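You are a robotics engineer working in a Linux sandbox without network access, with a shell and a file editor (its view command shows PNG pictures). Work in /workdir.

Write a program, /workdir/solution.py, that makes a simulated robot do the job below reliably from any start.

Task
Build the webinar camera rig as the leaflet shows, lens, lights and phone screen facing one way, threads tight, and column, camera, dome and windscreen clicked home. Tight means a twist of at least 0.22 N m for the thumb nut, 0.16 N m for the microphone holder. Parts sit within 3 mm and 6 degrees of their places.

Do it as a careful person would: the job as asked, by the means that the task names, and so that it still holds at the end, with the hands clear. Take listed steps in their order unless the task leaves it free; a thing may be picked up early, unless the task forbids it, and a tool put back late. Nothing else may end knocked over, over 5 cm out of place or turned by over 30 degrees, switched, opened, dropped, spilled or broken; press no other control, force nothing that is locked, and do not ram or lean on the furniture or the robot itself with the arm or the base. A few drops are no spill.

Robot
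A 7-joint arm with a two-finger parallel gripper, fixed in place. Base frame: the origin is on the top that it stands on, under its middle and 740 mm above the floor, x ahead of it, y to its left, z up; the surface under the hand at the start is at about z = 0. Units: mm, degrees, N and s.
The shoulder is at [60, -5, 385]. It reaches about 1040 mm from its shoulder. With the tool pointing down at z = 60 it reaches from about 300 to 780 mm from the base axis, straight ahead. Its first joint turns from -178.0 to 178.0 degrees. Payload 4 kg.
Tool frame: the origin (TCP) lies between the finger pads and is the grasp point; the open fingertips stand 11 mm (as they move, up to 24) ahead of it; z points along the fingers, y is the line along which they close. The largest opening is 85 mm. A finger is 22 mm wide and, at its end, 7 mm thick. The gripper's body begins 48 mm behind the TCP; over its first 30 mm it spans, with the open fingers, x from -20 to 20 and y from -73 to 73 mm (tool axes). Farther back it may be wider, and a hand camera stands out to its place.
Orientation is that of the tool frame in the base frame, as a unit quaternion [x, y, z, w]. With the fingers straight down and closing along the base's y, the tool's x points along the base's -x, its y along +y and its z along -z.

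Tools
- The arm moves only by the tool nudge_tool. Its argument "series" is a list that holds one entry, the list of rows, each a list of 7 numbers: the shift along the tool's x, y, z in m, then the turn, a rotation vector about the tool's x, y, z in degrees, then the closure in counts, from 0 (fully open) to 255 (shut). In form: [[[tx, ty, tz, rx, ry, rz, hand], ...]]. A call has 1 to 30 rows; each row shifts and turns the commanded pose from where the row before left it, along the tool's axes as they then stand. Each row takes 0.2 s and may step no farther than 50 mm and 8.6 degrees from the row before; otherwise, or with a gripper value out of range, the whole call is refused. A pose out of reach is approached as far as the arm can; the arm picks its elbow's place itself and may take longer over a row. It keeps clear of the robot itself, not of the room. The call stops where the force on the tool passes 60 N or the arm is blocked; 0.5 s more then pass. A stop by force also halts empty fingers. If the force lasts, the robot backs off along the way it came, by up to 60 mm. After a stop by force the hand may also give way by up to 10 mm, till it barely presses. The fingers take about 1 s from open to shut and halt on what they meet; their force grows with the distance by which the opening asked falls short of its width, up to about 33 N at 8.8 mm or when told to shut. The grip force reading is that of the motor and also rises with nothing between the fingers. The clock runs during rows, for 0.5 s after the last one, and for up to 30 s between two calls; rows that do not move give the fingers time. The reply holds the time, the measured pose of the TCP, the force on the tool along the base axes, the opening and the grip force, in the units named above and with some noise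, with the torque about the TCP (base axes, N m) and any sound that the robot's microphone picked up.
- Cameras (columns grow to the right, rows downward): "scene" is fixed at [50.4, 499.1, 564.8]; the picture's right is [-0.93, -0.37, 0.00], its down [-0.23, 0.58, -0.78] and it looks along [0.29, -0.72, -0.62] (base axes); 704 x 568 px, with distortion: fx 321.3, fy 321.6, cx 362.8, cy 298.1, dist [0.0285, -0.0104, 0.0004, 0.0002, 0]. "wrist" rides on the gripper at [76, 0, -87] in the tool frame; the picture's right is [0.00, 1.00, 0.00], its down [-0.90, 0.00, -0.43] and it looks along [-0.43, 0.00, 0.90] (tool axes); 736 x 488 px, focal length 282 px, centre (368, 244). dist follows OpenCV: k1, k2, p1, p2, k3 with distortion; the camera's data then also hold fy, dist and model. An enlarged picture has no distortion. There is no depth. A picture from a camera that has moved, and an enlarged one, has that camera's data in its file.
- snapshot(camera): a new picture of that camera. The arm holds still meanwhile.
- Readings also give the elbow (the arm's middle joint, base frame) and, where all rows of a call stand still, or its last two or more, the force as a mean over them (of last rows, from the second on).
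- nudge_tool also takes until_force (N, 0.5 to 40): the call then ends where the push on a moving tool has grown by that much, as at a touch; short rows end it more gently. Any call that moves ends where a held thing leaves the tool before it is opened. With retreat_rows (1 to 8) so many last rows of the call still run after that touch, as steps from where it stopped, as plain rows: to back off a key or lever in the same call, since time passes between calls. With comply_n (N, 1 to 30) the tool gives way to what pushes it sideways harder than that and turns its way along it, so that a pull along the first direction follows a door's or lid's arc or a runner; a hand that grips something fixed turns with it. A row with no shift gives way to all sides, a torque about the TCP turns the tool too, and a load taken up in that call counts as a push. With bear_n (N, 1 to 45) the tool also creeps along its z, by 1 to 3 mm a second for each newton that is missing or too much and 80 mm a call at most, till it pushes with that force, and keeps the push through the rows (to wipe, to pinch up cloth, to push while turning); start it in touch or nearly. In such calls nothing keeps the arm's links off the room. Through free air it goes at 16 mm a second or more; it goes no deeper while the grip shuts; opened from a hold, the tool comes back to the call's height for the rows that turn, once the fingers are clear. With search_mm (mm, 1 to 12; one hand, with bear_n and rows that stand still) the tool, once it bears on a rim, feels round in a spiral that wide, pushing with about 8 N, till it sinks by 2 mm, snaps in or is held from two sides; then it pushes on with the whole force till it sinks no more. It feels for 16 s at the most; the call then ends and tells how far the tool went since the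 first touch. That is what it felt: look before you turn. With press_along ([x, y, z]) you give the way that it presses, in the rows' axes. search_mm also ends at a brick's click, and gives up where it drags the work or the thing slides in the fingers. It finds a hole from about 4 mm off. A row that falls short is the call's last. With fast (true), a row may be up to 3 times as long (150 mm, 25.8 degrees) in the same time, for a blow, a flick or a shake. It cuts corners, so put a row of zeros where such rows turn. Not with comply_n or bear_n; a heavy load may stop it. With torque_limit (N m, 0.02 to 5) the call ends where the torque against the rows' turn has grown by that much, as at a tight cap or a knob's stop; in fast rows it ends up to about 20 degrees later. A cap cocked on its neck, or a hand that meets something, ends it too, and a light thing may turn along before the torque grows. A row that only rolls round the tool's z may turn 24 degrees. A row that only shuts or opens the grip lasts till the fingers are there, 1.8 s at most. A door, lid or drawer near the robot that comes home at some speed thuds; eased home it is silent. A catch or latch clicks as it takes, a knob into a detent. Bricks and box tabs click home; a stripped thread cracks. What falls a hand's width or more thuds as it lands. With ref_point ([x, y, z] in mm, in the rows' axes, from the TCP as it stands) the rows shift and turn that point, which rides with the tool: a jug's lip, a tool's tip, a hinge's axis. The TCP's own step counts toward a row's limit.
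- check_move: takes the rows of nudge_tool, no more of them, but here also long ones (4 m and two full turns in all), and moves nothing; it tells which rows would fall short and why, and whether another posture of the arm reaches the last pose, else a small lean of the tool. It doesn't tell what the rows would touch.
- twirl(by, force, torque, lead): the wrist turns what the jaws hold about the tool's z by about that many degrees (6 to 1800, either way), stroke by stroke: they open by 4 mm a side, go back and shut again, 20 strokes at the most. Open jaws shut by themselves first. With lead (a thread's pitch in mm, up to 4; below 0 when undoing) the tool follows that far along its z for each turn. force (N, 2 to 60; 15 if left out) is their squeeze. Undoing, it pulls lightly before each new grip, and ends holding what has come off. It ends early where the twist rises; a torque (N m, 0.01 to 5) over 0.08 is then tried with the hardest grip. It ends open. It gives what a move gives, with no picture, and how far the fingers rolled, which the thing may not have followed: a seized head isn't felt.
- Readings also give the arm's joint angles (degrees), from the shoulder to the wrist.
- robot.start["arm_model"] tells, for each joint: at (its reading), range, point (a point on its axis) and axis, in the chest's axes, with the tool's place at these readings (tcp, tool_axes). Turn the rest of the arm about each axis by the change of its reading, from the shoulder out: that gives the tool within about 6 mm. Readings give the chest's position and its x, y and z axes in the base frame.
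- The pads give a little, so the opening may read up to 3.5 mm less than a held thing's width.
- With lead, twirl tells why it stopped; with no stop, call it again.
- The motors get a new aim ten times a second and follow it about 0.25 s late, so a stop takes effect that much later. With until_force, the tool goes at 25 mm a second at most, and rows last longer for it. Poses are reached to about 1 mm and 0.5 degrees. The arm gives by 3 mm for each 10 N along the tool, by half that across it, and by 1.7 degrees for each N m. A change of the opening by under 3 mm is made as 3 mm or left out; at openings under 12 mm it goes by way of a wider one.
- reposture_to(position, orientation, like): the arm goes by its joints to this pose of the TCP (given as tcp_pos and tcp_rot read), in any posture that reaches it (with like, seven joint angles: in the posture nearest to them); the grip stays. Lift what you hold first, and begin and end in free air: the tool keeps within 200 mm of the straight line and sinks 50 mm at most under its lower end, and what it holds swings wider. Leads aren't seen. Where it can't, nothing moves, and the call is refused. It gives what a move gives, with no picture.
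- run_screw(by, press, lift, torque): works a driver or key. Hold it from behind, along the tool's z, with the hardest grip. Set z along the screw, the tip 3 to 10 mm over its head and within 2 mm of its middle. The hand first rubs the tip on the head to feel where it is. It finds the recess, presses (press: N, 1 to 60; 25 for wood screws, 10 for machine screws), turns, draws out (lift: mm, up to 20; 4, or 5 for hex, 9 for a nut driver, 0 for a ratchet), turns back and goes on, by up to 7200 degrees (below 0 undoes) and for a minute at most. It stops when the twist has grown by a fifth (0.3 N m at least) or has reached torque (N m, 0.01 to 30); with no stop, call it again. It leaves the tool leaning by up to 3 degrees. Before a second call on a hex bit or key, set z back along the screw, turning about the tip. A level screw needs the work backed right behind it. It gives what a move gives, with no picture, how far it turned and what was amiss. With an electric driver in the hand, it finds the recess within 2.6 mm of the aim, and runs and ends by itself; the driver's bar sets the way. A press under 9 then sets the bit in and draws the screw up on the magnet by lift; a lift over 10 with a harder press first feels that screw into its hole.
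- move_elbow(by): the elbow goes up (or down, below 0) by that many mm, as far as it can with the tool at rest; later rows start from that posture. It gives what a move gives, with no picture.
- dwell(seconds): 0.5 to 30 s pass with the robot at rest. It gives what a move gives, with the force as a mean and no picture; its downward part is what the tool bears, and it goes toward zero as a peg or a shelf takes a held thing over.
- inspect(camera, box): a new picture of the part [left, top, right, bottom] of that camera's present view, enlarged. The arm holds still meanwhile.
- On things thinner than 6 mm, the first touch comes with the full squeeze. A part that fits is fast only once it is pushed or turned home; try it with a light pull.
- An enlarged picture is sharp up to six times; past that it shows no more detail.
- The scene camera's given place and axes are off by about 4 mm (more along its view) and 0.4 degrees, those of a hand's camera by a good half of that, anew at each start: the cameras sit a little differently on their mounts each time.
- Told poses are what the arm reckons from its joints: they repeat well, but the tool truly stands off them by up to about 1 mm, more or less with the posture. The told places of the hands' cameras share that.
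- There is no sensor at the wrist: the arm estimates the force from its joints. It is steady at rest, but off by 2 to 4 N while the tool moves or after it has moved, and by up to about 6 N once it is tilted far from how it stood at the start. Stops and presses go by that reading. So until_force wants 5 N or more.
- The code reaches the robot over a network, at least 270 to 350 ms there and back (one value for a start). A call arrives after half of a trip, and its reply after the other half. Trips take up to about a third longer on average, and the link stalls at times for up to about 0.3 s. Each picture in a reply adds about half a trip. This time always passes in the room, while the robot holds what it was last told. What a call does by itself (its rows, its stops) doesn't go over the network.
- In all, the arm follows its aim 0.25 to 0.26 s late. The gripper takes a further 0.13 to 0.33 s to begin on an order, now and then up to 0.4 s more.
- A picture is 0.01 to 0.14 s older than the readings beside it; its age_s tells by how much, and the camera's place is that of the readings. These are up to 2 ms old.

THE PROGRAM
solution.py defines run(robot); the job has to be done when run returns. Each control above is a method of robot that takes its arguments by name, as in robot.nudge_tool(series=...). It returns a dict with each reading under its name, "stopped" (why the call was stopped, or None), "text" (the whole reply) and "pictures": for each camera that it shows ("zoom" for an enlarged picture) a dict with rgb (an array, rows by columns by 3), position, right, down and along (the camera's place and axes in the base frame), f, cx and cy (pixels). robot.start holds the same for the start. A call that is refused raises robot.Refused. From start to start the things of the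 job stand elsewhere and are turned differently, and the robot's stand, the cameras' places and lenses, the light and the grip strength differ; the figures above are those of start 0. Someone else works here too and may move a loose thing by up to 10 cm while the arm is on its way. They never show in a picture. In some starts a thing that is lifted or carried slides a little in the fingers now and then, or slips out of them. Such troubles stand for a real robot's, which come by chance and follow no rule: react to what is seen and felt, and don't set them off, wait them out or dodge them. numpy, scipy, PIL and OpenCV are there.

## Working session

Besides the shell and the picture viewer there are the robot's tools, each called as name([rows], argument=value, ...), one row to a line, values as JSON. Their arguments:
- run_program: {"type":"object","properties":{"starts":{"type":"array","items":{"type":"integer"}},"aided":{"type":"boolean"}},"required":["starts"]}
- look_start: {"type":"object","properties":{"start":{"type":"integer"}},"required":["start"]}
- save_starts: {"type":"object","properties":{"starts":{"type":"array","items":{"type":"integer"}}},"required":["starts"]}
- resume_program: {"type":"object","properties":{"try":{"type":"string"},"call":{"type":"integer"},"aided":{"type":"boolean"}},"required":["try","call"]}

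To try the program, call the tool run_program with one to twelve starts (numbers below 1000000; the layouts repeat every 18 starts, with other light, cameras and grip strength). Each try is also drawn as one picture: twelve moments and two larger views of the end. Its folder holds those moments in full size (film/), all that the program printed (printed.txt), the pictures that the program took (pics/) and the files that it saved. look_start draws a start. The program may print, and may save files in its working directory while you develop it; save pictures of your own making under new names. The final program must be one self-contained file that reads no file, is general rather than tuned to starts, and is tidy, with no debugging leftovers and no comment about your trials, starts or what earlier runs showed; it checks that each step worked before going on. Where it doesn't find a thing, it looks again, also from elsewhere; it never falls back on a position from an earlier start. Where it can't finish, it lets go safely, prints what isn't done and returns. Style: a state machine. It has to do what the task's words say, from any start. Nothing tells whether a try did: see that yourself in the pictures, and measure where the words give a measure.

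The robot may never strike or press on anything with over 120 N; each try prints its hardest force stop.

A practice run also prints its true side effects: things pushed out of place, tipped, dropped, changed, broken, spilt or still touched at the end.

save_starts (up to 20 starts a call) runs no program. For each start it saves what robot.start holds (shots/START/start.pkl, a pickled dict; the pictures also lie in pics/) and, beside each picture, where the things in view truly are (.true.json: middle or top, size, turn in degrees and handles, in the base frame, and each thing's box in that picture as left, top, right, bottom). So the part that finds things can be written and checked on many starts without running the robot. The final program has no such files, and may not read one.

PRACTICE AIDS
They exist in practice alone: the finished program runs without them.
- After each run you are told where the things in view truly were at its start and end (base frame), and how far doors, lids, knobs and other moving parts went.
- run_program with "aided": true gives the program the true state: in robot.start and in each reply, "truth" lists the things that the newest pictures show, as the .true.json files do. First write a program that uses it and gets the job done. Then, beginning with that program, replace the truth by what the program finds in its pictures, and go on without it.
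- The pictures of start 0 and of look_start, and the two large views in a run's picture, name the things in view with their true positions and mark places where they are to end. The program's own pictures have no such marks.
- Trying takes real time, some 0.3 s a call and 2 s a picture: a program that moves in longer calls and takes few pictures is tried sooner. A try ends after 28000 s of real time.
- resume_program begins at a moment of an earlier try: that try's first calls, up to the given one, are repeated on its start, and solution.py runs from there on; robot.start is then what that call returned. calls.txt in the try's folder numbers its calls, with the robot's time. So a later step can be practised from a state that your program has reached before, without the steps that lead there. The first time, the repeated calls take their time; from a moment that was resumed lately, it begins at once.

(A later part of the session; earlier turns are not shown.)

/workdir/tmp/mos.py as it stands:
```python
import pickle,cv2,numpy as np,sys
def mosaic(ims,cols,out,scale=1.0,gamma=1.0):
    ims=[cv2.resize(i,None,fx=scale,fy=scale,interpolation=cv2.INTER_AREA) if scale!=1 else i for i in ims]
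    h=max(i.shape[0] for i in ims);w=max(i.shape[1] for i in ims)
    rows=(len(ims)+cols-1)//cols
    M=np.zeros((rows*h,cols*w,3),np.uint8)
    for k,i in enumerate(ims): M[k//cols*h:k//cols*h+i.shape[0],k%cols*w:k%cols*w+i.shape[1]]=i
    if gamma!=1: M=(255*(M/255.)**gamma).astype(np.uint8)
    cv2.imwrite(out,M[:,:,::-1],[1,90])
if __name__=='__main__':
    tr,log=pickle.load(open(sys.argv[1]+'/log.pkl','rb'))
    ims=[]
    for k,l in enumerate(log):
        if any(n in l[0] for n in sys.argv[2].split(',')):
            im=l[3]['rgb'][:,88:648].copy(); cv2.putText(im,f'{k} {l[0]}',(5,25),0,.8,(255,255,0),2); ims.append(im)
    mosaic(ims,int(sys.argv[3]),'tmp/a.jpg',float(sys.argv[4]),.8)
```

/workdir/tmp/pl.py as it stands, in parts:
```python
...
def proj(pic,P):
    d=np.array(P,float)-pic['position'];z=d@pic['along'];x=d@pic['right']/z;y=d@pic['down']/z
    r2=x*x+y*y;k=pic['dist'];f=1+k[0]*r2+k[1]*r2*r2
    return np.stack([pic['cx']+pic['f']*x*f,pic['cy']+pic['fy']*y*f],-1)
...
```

View /workdir/tmp/a.jpg

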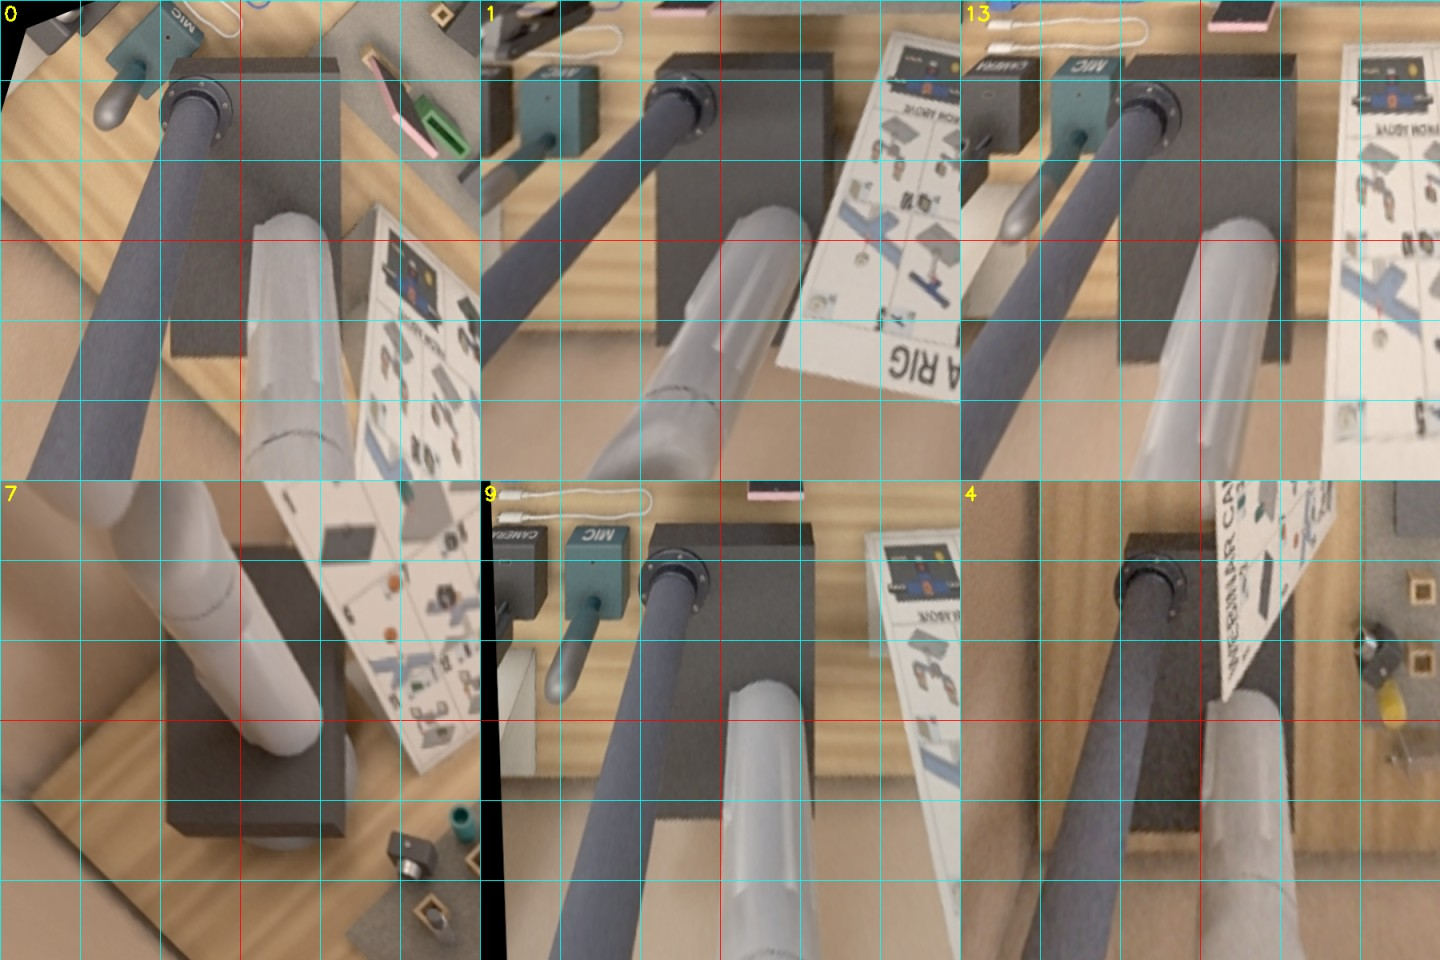

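```bash
mkdir -p /workdir/src; cd /workdir; cat > src/a_geometry.py <<'E'
import itertools

import cv2
import numpy as np
from scipy.spatial.transform import Rotation

# ---------------------------------------------------------------- geometry
# Poses are 4x4 matrices, lengths are in mm, angles in degrees.

X, Y, Z = np.eye(3)


def unit(v):
    return v / np.maximum(np.linalg.norm(v, axis=-1, keepdims=True), 1e-9)


def pose(rot=None, pos=(0, 0, 0)):
    rot = np.eye(3) if rot is None else np.asarray(rot)
    pos = np.asarray(pos, float)
    out = np.zeros(np.broadcast_shapes(rot.shape[:-2], pos.shape[:-1]) + (4, 4))
    out[..., :3, :3], out[..., :3, 3], out[..., 3, 3] = rot, pos, 1
    return out


def shift(x=0, y=0, z=0):
    return pose(None, (x, y, z))


def turn(axis, degrees):
    vec = np.asarray(degrees, float)[..., None] * axis
    return pose(Rotation.from_rotvec(vec.reshape(-1, 3), degrees=True).as_matrix().reshape(vec.shape + (3,)))


def inverse(T):
    back = np.swapaxes(T[..., :3, :3], -1, -2)
    return pose(back, -np.einsum("...ij,...j->...i", back, T[..., :3, 3]))


def apply(T, points):
    return np.asarray(points, float) @ np.swapaxes(T[..., :3, :3], -1, -2) + (
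        T[:3, 3] if T.ndim == 2 else T[..., None, :3, 3])


def moved(T, by):
    out = T.copy()
    out[..., :3, 3] += by
    return out


def turned_about(T, point, rotvec):
    """T, turned by a rotation vector (radians) about a point."""
    rot = Rotation.from_rotvec(rotvec).as_matrix()
    return pose(rot, point - np.einsum("...ij,...j->...i", rot, point)) @ T


def angle(u, v):
    return np.degrees(np.arccos(np.clip(np.sum(unit(u) * unit(v), -1), -1, 1)))


def turn_between(A, B):
    trace = np.sum(A[..., :3, :3] * B[..., :3, :3], (-1, -2))
    return np.degrees(np.arccos(np.clip((trace - 1) / 2, -1, 1)))


def swing(u, v):
    """The shortest rotation vector that takes direction u to direction v."""
    axis = np.cross(u, v)
    if np.linalg.norm(axis) < 1e-6:
        axis = np.cross(u, [0.36, 0.48, 0.8])
    return unit(axis) * np.radians(angle(u, v))


def blend(A, B, shares):
    shares = np.asarray(shares, float)[:, None]
    vec = Rotation.from_matrix(A[:3, :3].T @ B[:3, :3]).as_rotvec()
    return pose(A[:3, :3] @ Rotation.from_rotvec(shares * vec).as_matrix(),
                A[:3, 3] + shares * (B[:3, 3] - A[:3, 3]))


def sphere_points(count):
    k = np.arange(count) + 0.5
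    z, phi = 1 - 2 * k / count, k * np.pi * (1 + 5 ** 0.5)
    return np.stack([np.sqrt(1 - z * z) * np.cos(phi), np.sqrt(1 - z * z) * np.sin(phi), z], 1)


def spread(low, high, gap, least=1):
    count = max(least, int(round((high - low) / gap)))
    return low + (np.arange(count) + 0.5) / count * (high - low)


E
cat > src/b_solids.py <<'E'
# ------------------------------------------------------------------ solids
# A shape is made of boxes and turned bodies; those without paint are holes.

class Box:
    def __init__(self, x, y, z, paint=None):
        spans = [(-s / 2, s / 2) if np.isscalar(s) else s for s in (x, y, z)]
        self.low, self.high = np.array(spans, float).T
        self.paint = paint

    def at(self, x=0, y=0):
        low, high = self.low + (x, y, 0), self.high + (x, y, 0)
        return Box(*zip(low, high), self.paint)

    def inside(self, p):
        return np.all((p > self.low) & (p < self.high), -1)

    def planes(self):
        return np.vstack([np.eye(3), -np.eye(3)]), np.r_[self.high, -self.low]

    def edges(self, gap):
        """Runs of edge points: place, tangent, and the two facets' normals if the edge is smooth."""
        for k in range(3):
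            i, j = (k + 1) % 3, (k + 2) % 3
            for a, b in itertools.product((self.low, self.high), repeat=2):
                along = spread(self.low[k], self.high[k], gap, 2)
                points = np.outer(along, np.eye(3)[k])
                points[:, i], points[:, j] = a[i], b[j]
                yield points, np.eye(3)[k], np.zeros(3), np.zeros(3)

    def skin(self, gap):
        for k in range(3):
            for side, sign in ((self.low, -1), (self.high, 1)):
                axes = [[side[k]] if i == k else spread(self.low[i], self.high[i], gap) for i in range(3)]
                yield np.array(list(itertools.product(*axes))), sign * np.eye(3)[k]


class Lathe:
    FACETS = 40

    def __init__(self, profile, paint=None, place=None):
        self.radii, self.heights = np.array(profile, float).T
        self.paint = paint
        self.place = np.eye(4) if place is None else place

    def at(self, x=0, y=0):
        return Lathe(list(zip(self.radii, self.heights)), self.paint, shift(x, y) @ self.place)

    def inside(self, p):
        p = apply(inverse(self.place), p)
        return np.hypot(p[..., 0], p[..., 1]) < np.interp(p[..., 2], self.heights, self.radii, -1, -1)

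    def ring(self, radius, height, phi):
        phi, radius, height = np.broadcast_arrays(phi, radius, height)
        return np.stack([radius * np.cos(phi), radius * np.sin(phi), height], -1).reshape(-1, 3)

    def bands(self):
        for k in range(len(self.radii) - 1):
            r, z = self.radii[k:k + 2], self.heights[k:k + 2]
            yield r, z, unit(np.array([z[1] - z[0], r[0] - r[1]])), np.hypot(r[1] - r[0], z[1] - z[0])

    def planes(self):
        phi = np.arange(20) * np.pi / 10
        normals, offsets = [np.array([Z, -Z])], [[self.heights[-1], -self.heights[0]]]
        for r, z, normal, _ in self.bands():
            normals.append(self.ring(*normal, phi))
            offsets.append(np.full(20, normal @ (0.99 * r[0], z[0])))
        normals = np.vstack(normals) @ self.place[:3, :3].T
        return normals, np.concatenate(offsets) + normals @ self.place[:3, 3]

    def edges(self, gap):
        rot = self.place[:3, :3].T
        for radius, height in zip(self.radii, self.heights):
            if radius > 1:
                phi = spread(0, 2 * np.pi, gap / radius, 16)
                yield (apply(self.place, self.ring(radius, height, phi)),
                       self.ring(1, 0, phi + np.pi / 2) @ rot, np.zeros(3), np.zeros(3))
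        if self.paint:
            phi, half = spread(0, 2 * np.pi, 2 * np.pi / self.FACETS), np.pi / self.FACETS
            for r, z, normal, length in self.bands():
                for s in spread(0, 1, gap / length):
                    yield (apply(self.place, self.ring(np.interp(s, (0, 1), r), np.interp(s, (0, 1), z), phi)),
                           self.ring(-normal[1], normal[0], phi) @ rot,
                           self.ring(*normal, phi - half) @ rot, self.ring(*normal, phi + half) @ rot)

    def skin(self, gap):
        rot = self.place[:3, :3].T
        for r, z, normal, length in self.bands():
            for s in spread(0, 1, gap / length):
                radius = np.interp(s, (0, 1), r)
                phi = spread(0, 2 * np.pi, gap / radius, 8)
                yield apply(self.place, self.ring(radius, np.interp(s, (0, 1), z), phi)), self.ring(*normal, phi) @ rot
        for end, sign in ((0, -1), (-1, 1)):
            for radius in spread(0, self.radii[end], gap):
                phi = spread(0, 2 * np.pi, gap / max(radius, 0.1), 4)
                yield apply(self.place, self.ring(radius, self.heights[end], phi)), sign * Z @ rot


def rod(radius, low, high, paint=None, place=None):
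    return Lathe([(radius, low), (radius, high)], paint, place)


def gather(runs):
    runs = [np.broadcast_arrays(*run) for run in runs]
    return [np.concatenate(column) for column in zip(*runs)]


class Shape:
    """A rigid thing, with sample points on its edges and on its painted skin."""

    def __init__(self, *pieces, gap=2.0, skin_gap=4.0):
        self.pieces = pieces
        self.solids = [piece for piece in pieces if piece.paint]
        planes = [piece.planes() for piece in self.solids]
        self.normals, self.offsets = (np.concatenate(column) for column in zip(*planes))
        self.starts = np.cumsum([0] + [len(offsets) for _, offsets in planes])[:-1]
        self.sample_edges(gap)
        self.sample_skin(skin_gap)
        self.cloud = np.vstack([self.skin, self.edge[~self.smooth][::2]])
        self.low, self.high = self.edge.min(0), self.edge.max(0)
        self.middle = (self.low + self.high) / 2
        self.radius = np.linalg.norm(self.edge - self.middle, axis=1).max()

    def paint_at(self, p):
        """At each point the number of its paint, from 1 on, or 0 in the air."""
        paints = [piece.paint for piece in self.solids]
        found = np.zeros(p.shape[:-1], int)
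        for piece in self.pieces:
            found[piece.inside(p)] = paints.index(piece.paint) + 1 if piece.paint else 0
        return found

    def sample_edges(self, gap):
        point, tangent, left, right = gather(run for piece in self.pieces for run in piece.edges(gap))
        across = unit(np.cross(tangent, [0.36, 0.48, 0.8]))
        phi = np.arange(24)[:, None, None] * np.pi / 12 + 0.1
        round_it = self.paint_at(point + 0.2 * (np.cos(phi) * across + np.sin(phi) * np.cross(tangent, across)))
        filled = np.sum(round_it > 0, 0)
        mixed = np.any((round_it > 0) & (round_it != round_it.max(0)), 0)
        smooth = np.any(left != 0, 1)
        keep = (filled > 0) & (filled < 24) & (smooth | mixed | (np.abs(filled - 12) > 1))
        self.edge, self.tangent, self.smooth = point[keep], tangent[keep], smooth[keep]
        self.left, self.right = left[keep], right[keep]

    def sample_skin(self, gap):
        runs = [(p, n, np.full((1, 3), k)) for k, piece in enumerate(self.solids) for p, n in piece.skin(gap)]
        point, normal, piece = gather(runs)
        keep = (self.paint_at(point + 0.2 * normal) == 0) & (self.paint_at(point - 0.2 * normal) > 0)
        self.skin, self.skin_normal = point[keep], normal[keep]
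        self.skin_paint = np.array([solid.paint for solid in self.solids])[piece[keep, 0].astype(int)]

    def distance(self, points):
        """About how far the points lie outside; holes count as filled."""
        return np.maximum.reduceat(points @ self.normals.T - self.offsets, self.starts, axis=-1).min(-1)

    def hides(self, points, eye, grow=-0.25):
        """Whether the shape stands between each point and the eye."""
        outside = points @ self.normals.T - self.offsets - grow
        rate = (eye - points) @ self.normals.T
        rate[np.abs(rate) < 1e-9] = 1e-9
        crossing = -outside / rate
        enter = np.maximum.reduceat(np.where(rate < 0, crossing, 0), self.starts, axis=1)
        leave = np.minimum.reduceat(np.where(rate > 0, crossing, 1), self.starts, axis=1)
        return np.any(np.maximum(enter, 0) < np.minimum(leave, 1), 1)

    def edges_seen(self, eye):
        ray = eye - self.edge
        outline = np.sum(self.left * ray, 1) * np.sum(self.right * ray, 1) <= 0
        index = np.flatnonzero(outline)
        return index[~self.hides(self.edge[index], eye)]

    def skin_seen(self, eye):
        index = np.flatnonzero(np.sum(self.skin_normal * unit(eye - self.skin), 1) > 0.2)
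        return index[~self.hides(self.skin[index], eye)]


E
cat > tmp/rect.py <<'E'
"""rectify pictures on a plane of a frame, with grid"""
import pickle,cv2,numpy as np,sys
sys.path.insert(0,'/workdir/tmp');from mos import mosaic
def rect(pic,T,u,v,w,ur,vr,S=8,step=10,gamma=.6):
    # axes indices u,v ; w=(axis,value)
    a,b=np.meshgrid(np.arange(ur[0],ur[1],1/S),np.arange(vr[1],vr[0],-1/S))
    P=np.zeros(a.shape+(3,));P[...,u]=a;P[...,v]=b;P[...,3-u-v]=w
    Xw=P@T[:3,:3].T+T[:3,3]-pic['position'];d=Xw@pic['along']
    im=cv2.remap(pic['rgb'],(pic['cx']+pic['f']*(Xw@pic['right'])/d-.5).astype('f4'),(pic['cy']+pic['f']*(Xw@pic['down'])/d-.5).astype('f4'),1)
    im=(255*(im/255.)**gamma).astype(np.uint8);o=im.copy()
    for k in range(int(np.ceil(ur[0]/step))*step,int(ur[1]),step):
        x=int((k-ur[0])*S);cv2.line(o,(x,0),(x,5000),(0,255,255));cv2.putText(im,str(k),(x,12),0,.45,(255,255,0));cv2.putText(o,str(k),(x,12),0,.45,(255,255,0))
    for k in range(int(np.ceil(vr[0]/step))*step,int(vr[1]),step):
        y=int((vr[1]-k)*S);cv2.line(o,(0,y),(5000,y),(0,255,255));cv2.putText(im,str(k),(0,y),0,.45,(255,255,0));cv2.putText(o,str(k),(0,y),0,.45,(255,255,0))
    return cv2.addWeighted(im,.65,o,.35,0)
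E
cat > tmp/m1.py <<'E'
import sys;sys.path.insert(0,'/workdir/tmp')
from rect import *
exec(open('src/a_geometry.py').read())
tr,log=pickle.load(open('runs/005_start12/log.pkl','rb'))
B=shift(507,310)@turn(Z,90)
L=shift(388,531,31)@turn(Z,-7)@turn(X,-90)
ims=[rect(log[0][3],B,0,1,44,(-35,35),(160,230),7),rect(log[3][3],B,0,1,20,(-120,-50),(80,150),7),rect(log[6][3],B,0,1,20,(20,120),(70,170),4.9),rect(log[9][3],B,0,1,30,(-50,50),(-50,50),4.9),rect(log[12][3],B,0,1,38,(80,150),(-5,65),7),
 rect(log[23][3],shift(388,531,31)@turn(Z,-7),0,1,12,(-50,50),(-50,50),4.9),rect(log[27][3],shift(284,63,23)@turn(Z,-19),0,1,10,(-85,85),(-85,85),2.9),rect(log[28][3],shift(418,100,37)@turn(Z,90),0,1,19,(-35,35),(-35,35),7)]
mosaic(ims,4,'tmp/a.jpg')
E
python3 tmp/m1.py
```

```text
(no output)
```

View /workdir/tmp/a.jpg

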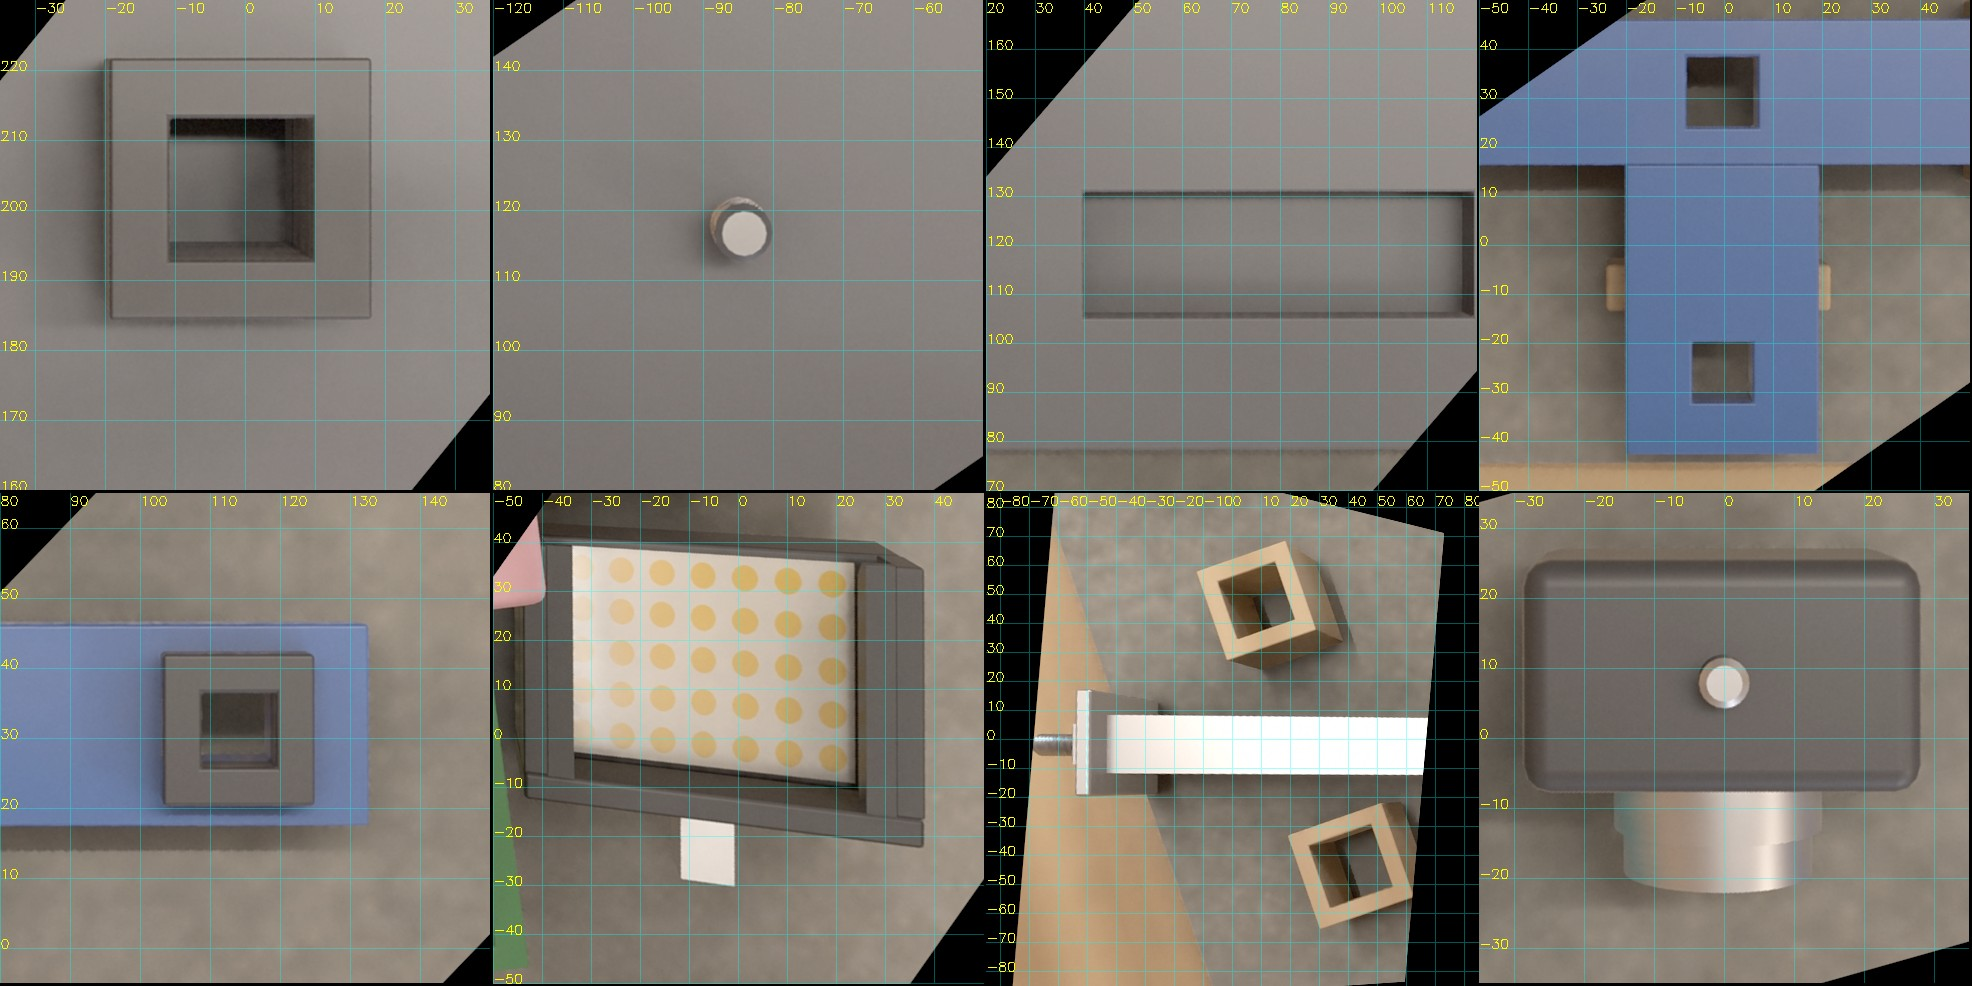

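```bash
cd /workdir; cat > src/c_parts.py <<'E'
# ------------------------------------------------------------------- parts
# Each part's frame: origin under its middle as built in, z up, the front towards -y.

FORWARD = turn(X, 90)
SHAPES = {
    "base": Shape(
        Box(260, 160, (0, 12), "slate"), Box(37, 37, (12, 36), "black").at(0, 45),
        Lathe([(4, 12), (4, 22), (3.2, 23)], "metal").at(-85, -40),
        Box(21, 21, (12, 37)).at(0, 45), Box(79, 25, (5, 13)).at(80, -40), gap=3, skin_gap=7),
    "holder": Shape(rod(16.7, 0, 40, "teal"), rod(11.7, 16, 41), rod(4.3, -1, 12)),
    "column": Shape(
        Box(20, 20, (0, 116), "metal"), Box(36, 36, (116, 120), "metal"), Box(14, 14, (120, 128), "metal"),
        Lathe([(4, 128), (4, 150), (3.2, 151)], "metal")),
    "crossbar": Shape(
        Box(270, 30, (0, 10), "blue"), Box(40, (-75, -15), (0, 10), "blue"),
        Box(22, 22, (10, 18), "black").at(-115), Box(22, 22, (10, 18), "black").at(115),
        Box(15, 15, (-1, 11)), Box(12.6, 12.6, (-1, 11)).at(0, -58),
        Box(11, 11, (-1, 19)).at(-115), Box(11, 11, (-1, 19)).at(115), gap=2.5, skin_gap=5),
    "washer": Shape(rod(14, 0, 5, "white"), rod(4.5, -1, 6), skin_gap=3),
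    "nut": Shape(rod(16.7, 0, 18, "orange"), rod(4.3, -1, 19)),
    "camera": Shape(
        Box(58, 34, (9, 47), "black"), Box(12, 12, (0, 9), "metal"), Lathe([(4, 47), (4, 54), (3, 55)], "metal"),
        rod(15, 17, 25, "metal", shift(z=28) @ FORWARD), rod(14, 25, 32, "metal", shift(z=28) @ FORWARD)),
    "dome": Shape(Lathe([(9, 0), (9, 16), (5, 22), (2, 23)], "red"), rod(4.2, -1, 9), gap=1.5, skin_gap=3),
    "light": Shape(
        Box(74, (-3, 12), (14, 73), "black"), Box(74, (-12, -3), (14, 19), "black"),
        Box((-37, -28), (-12, -3), (19, 73), "black"), Box((28, 37), (-12, -3), (19, 73), "black"),
        Box(58, (-3.5, -3), (22, 70), "lamp"), Box(10, 10, (0, 14), "metal"), Box(63, (-9, -4), (19, 74))),
    "diffuser": Shape(Box(62, 4, (0, 66), "cream")),
    "cradle": Shape(Box(78, 24, (0, 34), "green"), Box(67, 10, (6, 35))),
    "microphone": Shape(rod(11, 0, 60, "metal"), Lathe([(9, 60), (9, 86), (7.5, 88)], "black")),
    "phone": Shape(Box(66, 9, (0, 134), "pink"), Box(62, (-4.7, -4.5), (3, 131), "black"), gap=3, skin_gap=6),
    "windscreen": Shape(Lathe([(18, 0), (18, 26), (16, 35), (3, 41)], "yellow"), rod(9.3, -1, 26)),
}


E
cat > src/d_hand.py <<'E'
# -------------------------------------------------------------------- hand

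FULL_OPENING = 85.0
EYE = pose(np.column_stack([Y, [-0.9023, 0, -0.4312], [-0.4312, 0, 0.9023]]), (76, 0, -87))


def fingertip(opening):
    """How far the fingertips stand ahead of the TCP; the linkage swings them forward as it shuts."""
    return np.sqrt(57.15 ** 2 - (opening / 2 - 5.5) ** 2) - 33


def finger_boxes(opening):
    half, tip = opening / 2, fingertip(opening)
    boxes = []
    for side in (1, -1):
        for width, inner, outer, back, front in ((22, 0, 7.5, -38, 0), (22, 0, 13.5, -42, -5), (34, -2, 32, -56, -41)):
            boxes.append(Box(width, sorted((side * (half + inner), side * (half + outer))),
                             (tip + back, tip + front), "hand"))
    return boxes + [Box(40, 2 * min(73, half + 52), (tip - 72, tip - 56), "hand"),
                    Box(40, 146, (-100, tip - 72), "hand")]


BODY_BOXES = [Box(78, 84, (-205, -97), "hand"), Box(92, 92, (-330, -205), "hand"),
              Box((-58, -28), 44, (-136, -84), "hand"), Box((30, 102), 30, (-132, -83), "hand"),
              Box((30, 84), 96, (-177, -137), "hand")]
_FINGERS = {}


def fingers(opening):
    key = int(round(opening))
    if key not in _FINGERS:
        _FINGERS[key] = Shape(*finger_boxes(key), gap=30, skin_gap=60)
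    return _FINGERS[key]


E
cat > src/e_views.py <<'E'
# ------------------------------------------------------------------- views

class Mount:
    """What the hand camera's told place is off by, in its own axes."""

    def __init__(self):
        self.error = np.zeros(6)
        self.fix = np.eye(4)

    def set(self, error):
        self.error = error
        self.fix = pose(Rotation.from_rotvec(error[3:]).as_matrix(), error[:3])


class View:
    def __init__(self, picture, tool, opening, mount):
        axes = np.column_stack([picture["right"], picture["down"], picture["along"]])
        self.told = pose(Rotation.from_matrix(axes).as_matrix(), picture["position"])
        self.tool, self.opening, self.mount = tool, opening, mount
        self.f, self.centre = picture["f"], np.array([picture["cx"], picture["cy"]]) - 0.5
        self.rgb = np.ascontiguousarray(picture["rgb"], np.uint8)
        self.size = np.array(self.rgb.shape[1::-1])
        self.cache = {}

    @property
    def camera(self):
        return self.told @ self.mount.fix

    @property
    def eye(self):
        return self.camera[:3, 3]

    def project(self, points):
        camera = self.camera
        local = (points - camera[:3, 3]) @ camera[:3, :3]
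        depth = np.maximum(local[..., 2], 1e-3)
        return local[..., :2] * (self.f / depth)[..., None] + self.centre, depth

    def rays(self, pixels):
        flat = (pixels - self.centre) / self.f
        return np.concatenate([flat, np.ones_like(flat[..., :1])], -1) @ self.camera[:3, :3].T

    def on_plane(self, pixels, height):
        rays = self.rays(pixels)
        return self.eye + rays * ((height - self.eye[2]) / np.minimum(rays[..., 2:], -1e-3))

    def in_frame(self, pixels, border=3):
        return np.all((pixels > border) & (pixels < self.size - 1 - border), -1)

    def shows(self, points, blockers=(), finger_margin=1.5):
        """Which points lie in the picture, with neither the fingers nor a blocker in front."""
        seen = self.in_frame(self.project(points)[0])
        for shape, T, grow in [(fingers(self.opening), self.tool, finger_margin)] + [(*b, -0.3) for b in blockers]:
            index, back = np.flatnonzero(seen), inverse(T)
            if len(index):
                seen[index] = ~shape.hides(apply(back, points[index]), apply(back, self.eye), grow)
        return seen

    def tones(self, level):
        """The picture on a scale that evens out bright and dark edges, halved `level` times."""
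        if level not in self.cache:
            if level == 0:
                self.cache[0] = cv2.GaussianBlur(np.log(self.rgb.astype(np.float32) + 30), (0, 0), 0.7)
            else:
                self.cache[level] = cv2.pyrDown(self.tones(level - 1))
        return self.cache[level]


def sample(image, pixels):
    flat = np.ascontiguousarray(pixels.reshape(-1, pixels.shape[-2], 2), np.float32)
    values = cv2.remap(image, flat, None, cv2.INTER_LINEAR, borderMode=cv2.BORDER_REPLICATE)
    return values.reshape(pixels.shape[:-1] + image.shape[2:])


def edges_in_view(shape, T, view, blockers=(), most=400):
    index = shape.edges_seen(apply(inverse(T), view.eye))
    index = index[view.shows(apply(T, shape.edge[index]), blockers)]
    if len(index) > most:
        index = index[np.linspace(0, len(index) - 1, most).astype(int)]
    return index


def measure_edges(shape, T, view, index, reach):
    """Looks across each model edge, up to `reach` mm, for the picture's edge.

    Gives the points, the directions in which they were measured, the gaps in mm and the edges' strength.
    """
    points = apply(T, shape.edge[index])
    pixels, depth = view.project(points)
    along = view.project(points + 0.5 * shape.tangent[index] @ T[:3, :3].T)[0] - pixels
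    per_mm = view.f / depth
    upright = np.linalg.norm(along, axis=1) > 0.08 * per_mm
    along = unit(along)
    across = along[:, ::-1] * (1, -1)
    span = max(reach * np.median(per_mm), 2.0)
    level = int(np.clip(np.log2(span / 5), 0, 3))
    steps = np.arange(-9, 10)
    step = span / 7
    grid = (pixels[:, None, None] + steps[:, None, None] * step * across[:, None, None]
            + np.array([-1.3, 0, 1.3])[:, None] * 2 ** level * along[:, None, None])
    profile = sample(view.tones(level), grid.reshape(len(index), -1, 2) / 2 ** level)
    profile = profile.reshape(len(index), len(steps), 3, 3).mean(2)
    slope = (profile[:, 2:] - profile[:, :-2]) * (2 ** level / (2 * step))
    grey = slope.mean(-1)
    strength = np.sqrt(grey ** 2 + 3 * np.mean((slope - grey[..., None]) ** 2, -1))
    middle = strength[:, 1:-1]
    peak = (middle >= strength[:, :-2]) & (middle > strength[:, 2:])
    merit = peak * middle ** 2 / (middle ** 2 + 0.03 ** 2) * middle ** 0.3 * np.exp(-0.5 * (steps[2:-2] / 4.5) ** 2)
    best, rows = merit.argmax(1), np.arange(len(index))
    before, top, after = (strength[rows, best + k] for k in range(3))
    offset = steps[2:-2][best] + 0.5 * (before - after) / np.minimum(before - 2 * top + after, -1e-9)
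    found = upright & (merit[rows, best] > 0)
    flat = (pixels - view.centre) / view.f
    direction = np.column_stack([across, -np.sum(across * flat, 1)]) @ view.camera[:3, :3].T
    trust = found * top ** 2 / (top ** 2 + 0.02 ** 2)
    return points, direction, np.where(found, offset, 0) * step / per_mm, trust, span / np.median(per_mm)


def edge_equations(shape, T, view, index, reach, pivot):
    """Weighted equations for a small shift and turn (about the pivot) of the shape."""
    points, direction, gap, trust, reach = measure_edges(shape, T, view, index, reach)
    noise = np.hypot(0.12, 0.3 * np.linalg.norm(points - view.eye, axis=1) / view.f)
    weight = trust / (1 + (gap / (0.35 * reach)) ** 2) ** 2 / noise ** 2 * min(1, 40 / len(index))
    return np.hstack([direction, np.cross(points - pivot, direction)]), gap, weight


def nudged(T, pivot, step):
    return moved(turned_about(T, pivot, step[3:]), step[:3])


def leeway(mm, degrees, axes=np.eye(3)):
    """The weights of a guess that is good to so many mm and degrees along and about the axes."""
    weights = np.zeros((6, 6))
    weights[:3, :3] = axes / np.square(mm) @ axes.T
    weights[3:, 3:] = axes / np.square(np.radians(degrees)) @ axes.T
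    return weights


def refine(shape, T, views, reaches=(4, 2.5, 1.5, 1, 0.7), prior=None, guess=None, blockers=(), pivot=None, most=400):
    """Fits the shape's edges to the pictures, held to the guess by the prior's weights."""
    prior = leeway(15, 25) if prior is None else prior
    guess = T if guess is None else guess
    pivot = shape.middle if pivot is None else pivot
    for reach in reaches:
        seen = [(view, edges_in_view(shape, T, view, blockers, most)) for view in views]
        for _ in range(2):
            centre = apply(T, pivot)
            drift = np.r_[centre - apply(guess, pivot), Rotation.from_matrix(T[:3, :3] @ guess[:3, :3].T).as_rotvec()]
            A, b = prior.copy(), -prior @ drift
            for view, index in seen:
                if len(index) > 5:
                    J, gap, weight = edge_equations(shape, T, view, index, reach, centre)
                    A += J.T * weight @ J
                    b += J.T @ (weight * gap)
            T = nudged(T, centre, np.linalg.solve(A, b))
    return T


E
cat > dev/lib.py <<'E'
import glob,sys,pickle,json,time
sys.path.insert(0,'/workdir/tmp')
from mos import mosaic
for _f in sorted(glob.glob('/workdir/src/[a-y]_*.py')): exec(compile(open(_f).read(),_f,'exec'))
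np.set_printoptions(precision=2,suppress=True,linewidth=170)
def overlay(view,items,crop=None,gamma=.7,size=None):
    im=(255*(view.rgb/255.)**gamma).astype(np.uint8).copy(); k=1;o=np.zeros(2)
    if crop is not None:
        sh,T=items[0]; uv=view.project(apply(T,sh.edge))[0]; c=(uv.max(0)+uv.min(0))/2; r=max(10,min(400,(uv.max(0)-uv.min(0)).max()/2*crop))
        k=size/(2*r);o=c-r; im=cv2.warpAffine(im,np.array([[k,0,-o[0]*k],[0,k,-o[1]*k]]),(size,size),flags=cv2.INTER_CUBIC)
    for sh,T in items:
        idx=edges_in_view(sh,T,view,most=3000)
        for u in (view.project(apply(T,sh.edge[idx]))[0]-o)*k: cv2.circle(im,(int(u[0]*16),int(u[1]*16)),14,(0,255,0),-1,cv2.LINE_AA,4)
    return im
def dims_fit(items,mount,iters=(3,2,1.5,1.2,1,.8,.7,.6,.6),cal=True,free=True):
    """items: list of [name,T,views,prior]; fits poses, mount and the faces of the shapes"""
    def params(sh):
        out=[]
        for k,p in enumerate(sh.pieces):
            out+= [(k,a,s) for a in range(3) for s in (0,1)] if isinstance(p,Box) else [(k,a,i) for i in range(len(p.radii)) for a in 'rz']
        return out
    def basis(sh,pts):
        P=params(sh);D=np.zeros((len(pts),len(P),3))
        for j,(k,a,s) in enumerate(P):
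            p=sh.pieces[k]
            if isinstance(p,Box):
                on=np.all((pts>p.low-1e-6)&(pts<p.high+1e-6),1)&(((np.abs(pts-p.low)<1e-6)|(np.abs(pts-p.high)<1e-6)).sum(1)>=2)
                D[on&(np.abs(pts[:,a]-(p.low,p.high)[s][a])<1e-6),j,a]=1
            else:
                q=apply(inverse(p.place),pts);r=np.hypot(q[:,0],q[:,1]);on=np.abs(r-np.interp(q[:,2],p.heights,p.radii))<1e-4
                on&=(q[:,2]>p.heights[0]-1e-6)&(q[:,2]<p.heights[-1]+1e-6)
                w=np.interp(q[:,2],p.heights,np.eye(len(p.radii))[s])*on
                d=unit(q*[1,1,0]) if a=='r' else np.tile(Z,(len(q),1))
                D[:,j]=w[:,None]*(d@p.place[:3,:3].T)
        return D
    import copy
    names=sorted({i[0] for i in items});sh={n:copy.copy(SHAPES[n]) for n in names};D={n:basis(SHAPES[n],SHAPES[n].edge) for n in names}
    off={};N=6+6*len(items)
    for n in names: off[n]=N;N+=D[n].shape[1]
    x=np.zeros(N);T0=[i[1].copy() for i in items]
    for it,reach in enumerate(np.repeat(iters,2)):
        A=np.zeros((N,N));b=np.zeros(N);Pm=leeway(2.5,.3)*(1 if cal else 1e6);A[:6,:6]=Pm;b[:6]=-Pm@mount.error*cal
        for n in names:
            s=slice(off[n],off[n]+D[n].shape[1]);w=(1/1.5**2 if free and it>3 else 1e3);A[s,s]+=np.eye(D[n].shape[1])*w;b[s]-=x[s]*w
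            sh[n].edge=SHAPES[n].edge+np.einsum('pjk,j->pk',D[n],x[s])
        for k,(n,T,views,prior) in enumerate(items):
            c=apply(T,sh[n].middle);s=slice(6+6*k,12+6*k)
            drift=np.r_[c-apply(T0[k],sh[n].middle),Rotation.from_matrix(T[:3,:3]@T0[k][:3,:3].T).as_rotvec()];A[s,s]+=prior;b[s]-=prior@drift
            for v in views:
                idx=edges_in_view(SHAPES[n],T,v,most=900)
                if len(idx)<6: continue
                J,g,w=edge_equations(sh[n],T,v,idx,reach,c);F=np.zeros((len(idx),N));F[:,s]=J
                pts=apply(T,sh[n].edge[idx]);R=v.camera[:3,:3];F[:,:3]=-J[:,:3]@R;F[:,3:6]=-np.cross(pts-v.eye,J[:,:3])@R
                F[:,off[n]:off[n]+D[n].shape[1]]=np.einsum('pjk,pk->pj',D[n][idx],J[:,:3]@T[:3,:3])
                A+=F.T*w@F;b+=F.T@(w*g)
        d=np.linalg.solve(A,b);x+=d;mount.set(mount.error+d[:6])
        for k,i in enumerate(items): i[1]=nudged(i[1],apply(i[1],sh[i[0]].middle),d[6+6*k:12+6*k])
    dg=np.diag(A)
    if free:
      for n in names:
        P=params(SHAPES[n]);line=n+': '
        for k,p in enumerate(SHAPES[n].pieces):
            t=[]
            for j,(kk,a,s) in enumerate(P):
                if kk!=k: continue
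                v=(p.low,p.high)[s][a] if isinstance(p,Box) else (p.radii if a=='r' else p.heights)[s]
                t.append(f'{v+x[off[n]+j]:.1f}' if dg[off[n]+j]>8 else f'({v:g})')
            line+=('B[' if isinstance(p,Box) else 'L[')+' '.join(t)+'] '
        print(line)
    print('mount',mount.error[:3],np.degrees(mount.error[3:]))
    return sh
E
cat > tmp/m2.py <<'E'
exec(open('/workdir/dev/lib.py').read())
tr,log=pickle.load(open('runs/005_start12/log.pkl','rb'))
M=Mount();V=[View(l[3],pose(l[5],l[4]),85,M) for l in log]
B=shift(507,310)@turn(Z,90)
def at(n,c,R): return shift(*c)@R@shift(*-SHAPES[n].middle)
tight=leeway([.5,.5,.2],.1);up=leeway([5,5,.3],[.2,.2,10]);fr=leeway(5,10)
items=[['base',B@shift(0,157,8),V[0:9],tight],['crossbar',B@shift(0,30,20),V[9:15],tight],['washer',B@shift(-190,-3,16),V[15:18],up],['diffuser',B@shift(210,-8,8),V[18:21],leeway([2,2,.3],2)]]
dims_fit(items,M,free=False)
items+=[['light',at('light',(388,531,31),turn(Z,-7)@turn(X,-90)),V[21:24],fr],['light',at('light',(373,618,20),turn(Z,0)@turn(X,90)),V[24:25],leeway([5,5,.3],[.3,.3,5])],
['column',at('column',(284,63,23),turn(Z,-19)@turn(Y,-86)),V[25:28],fr],['camera',at('camera',(418,100,37),turn(Z,90)),V[28:31],up],
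['dome',at('dome',(334,-122,9),turn(Z,-83)@turn(X,90)),V[31:34],leeway([5,5,.3],[2,2,30])],['holder',at('holder',(441,36,28),turn(Z,0)),V[34:37],up],['nut',at('nut',(461,-19,17),turn(Z,0)),V[37:40],up],
['windscreen',at('windscreen',(476,-99,28.5),turn(Z,0)),V[40:43],up],['cradle',at('cradle',(328,526,25),turn(Z,90)),V[43:46],up],['microphone',at('microphone',(532,-71,52),turn(Z,0)),V[46:49],up]]
t=time.time();sh=dims_fit(items,M);print(time.time()-t)
ims=[]
for n,T,vs,_ in items:
    if n in('base','crossbar'): print(n,(inverse(B)@T)[:3,3]);continue
    if n in('washer','nut','holder','diffuser','cradle'):continue
    for v in vs: ims.append(overlay(v,[(sh[n],T)],1.15,size=330))
mosaic(ims,7,'tmp/a.jpg')
E
python3 tmp/m2.py
```

```text
mount [-0.37 -0.38 -3.69] [-0.24 -0.09  0.14]
base: B[-129.7 129.9 -80.0 79.8 -0.1 13.2] B[-18.7 18.9 26.1 63.8 13.1 33.0] L[4.0 14.0 4.0 22.8 3.0 24.4] B[(-10.5) (10.5) (34.5) (55.5) (12) (37)] B[(40.5) (119.5) (-52.5) (-27.5) (5) (13)] 
camera: B[-28.7 28.6 -16.4 17.0 10.7 46.0] B[(-6) (6) (-6) (6) (0) (9)] L[3.5 48.0 3.6 53.0 2.5 54.1] L[(15) (17) 16.0 24.9] L[14.7 25.3 14.5 32.1] 
column: B[-10.3 9.7 -10.1 10.2 0.4 (116)] B[(-18) 17.9 -17.7 17.2 115.6 120.3] B[(-7) 7.3 -6.6 7.5 (120) 127.9] L[3.6 (128) 4.0 149.9 3.1 150.8] 
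cradle: B[-38.8 38.9 -11.8 11.8 0.4 33.6] B[-33.6 33.4 -5.4 5.4 (6) (35)] 
crossbar: B[(-135) 134.8 -15.0 14.8 0.4 10.1] B[-19.9 19.9 -75.0 -15.2 0.2 9.9] B[(-126) (-104) (-11) (11) (10) (18)] B[104.1 125.8 -10.9 10.8 10.5 18.1] B[(-7.5) 7.1 -7.3 7.3 (-1) (11)] B[-6.1 6.4 -64.4 -51.9 (-1) (11)] B[(-120.5) (-109.5) (-5.5) (5.5) (-1) (19)] B[109.9 120.2 -5.2 5.4 (-1) (19)] 
diffuser: B[-30.9 30.9 -2.1 2.1 -0.0 66.3] 
dome: L[8.6 -0.1 9.1 16.0 3.7 22.4 1.9 22.6] L[(4.2) (-1) (4.2) (9)] 
holder: L[16.8 0.2 16.7 39.8] L[(11.7) (16) (11.7) (41)] L[(4.3) (-1) (4.3) (12)] 
light: B[-36.6 36.9 -1.9 12.1 14.3 72.1] B[(-37) 37.3 -12.6 (-3) 14.1 19.0] B[-37.1 -27.8 -13.1 (-3) (19) 72.6] B[27.1 37.0 -11.2 (-3) 19.0 72.6] B[(-29) (29) -4.0 -3.9 22.9 69.6] B[-5.2 5.0 -4.7 4.9 0.3 16.0] B[(-31.5) (31.5) (-9) (-4) (19) (74)] 
microphone: L[11.0 1.5 11.0 61.8] L[9.4 60.0 9.4 85.7 7.5 87.7] 
nut: L[16.8 0.8 16.6 17.7] L[(4.3) (-1) (4.3) (19)] 
washer: L[14.1 0.2 14.0 5.2] L[(4.5) (-1) (4.5) (6)] 
windscreen: L[18.1 -0.4 18.0 (26) 15.9 35.6 2.8 40.6] L[(9.3) (-1) (9.3) (26)] 
mount [ 0.23  0.72 -3.21] [-0.05 -0.22  0.02]
3.086129665374756
base [ -0.64 157.09  10.32]
crossbar [-0.67 30.16 19.29]
```

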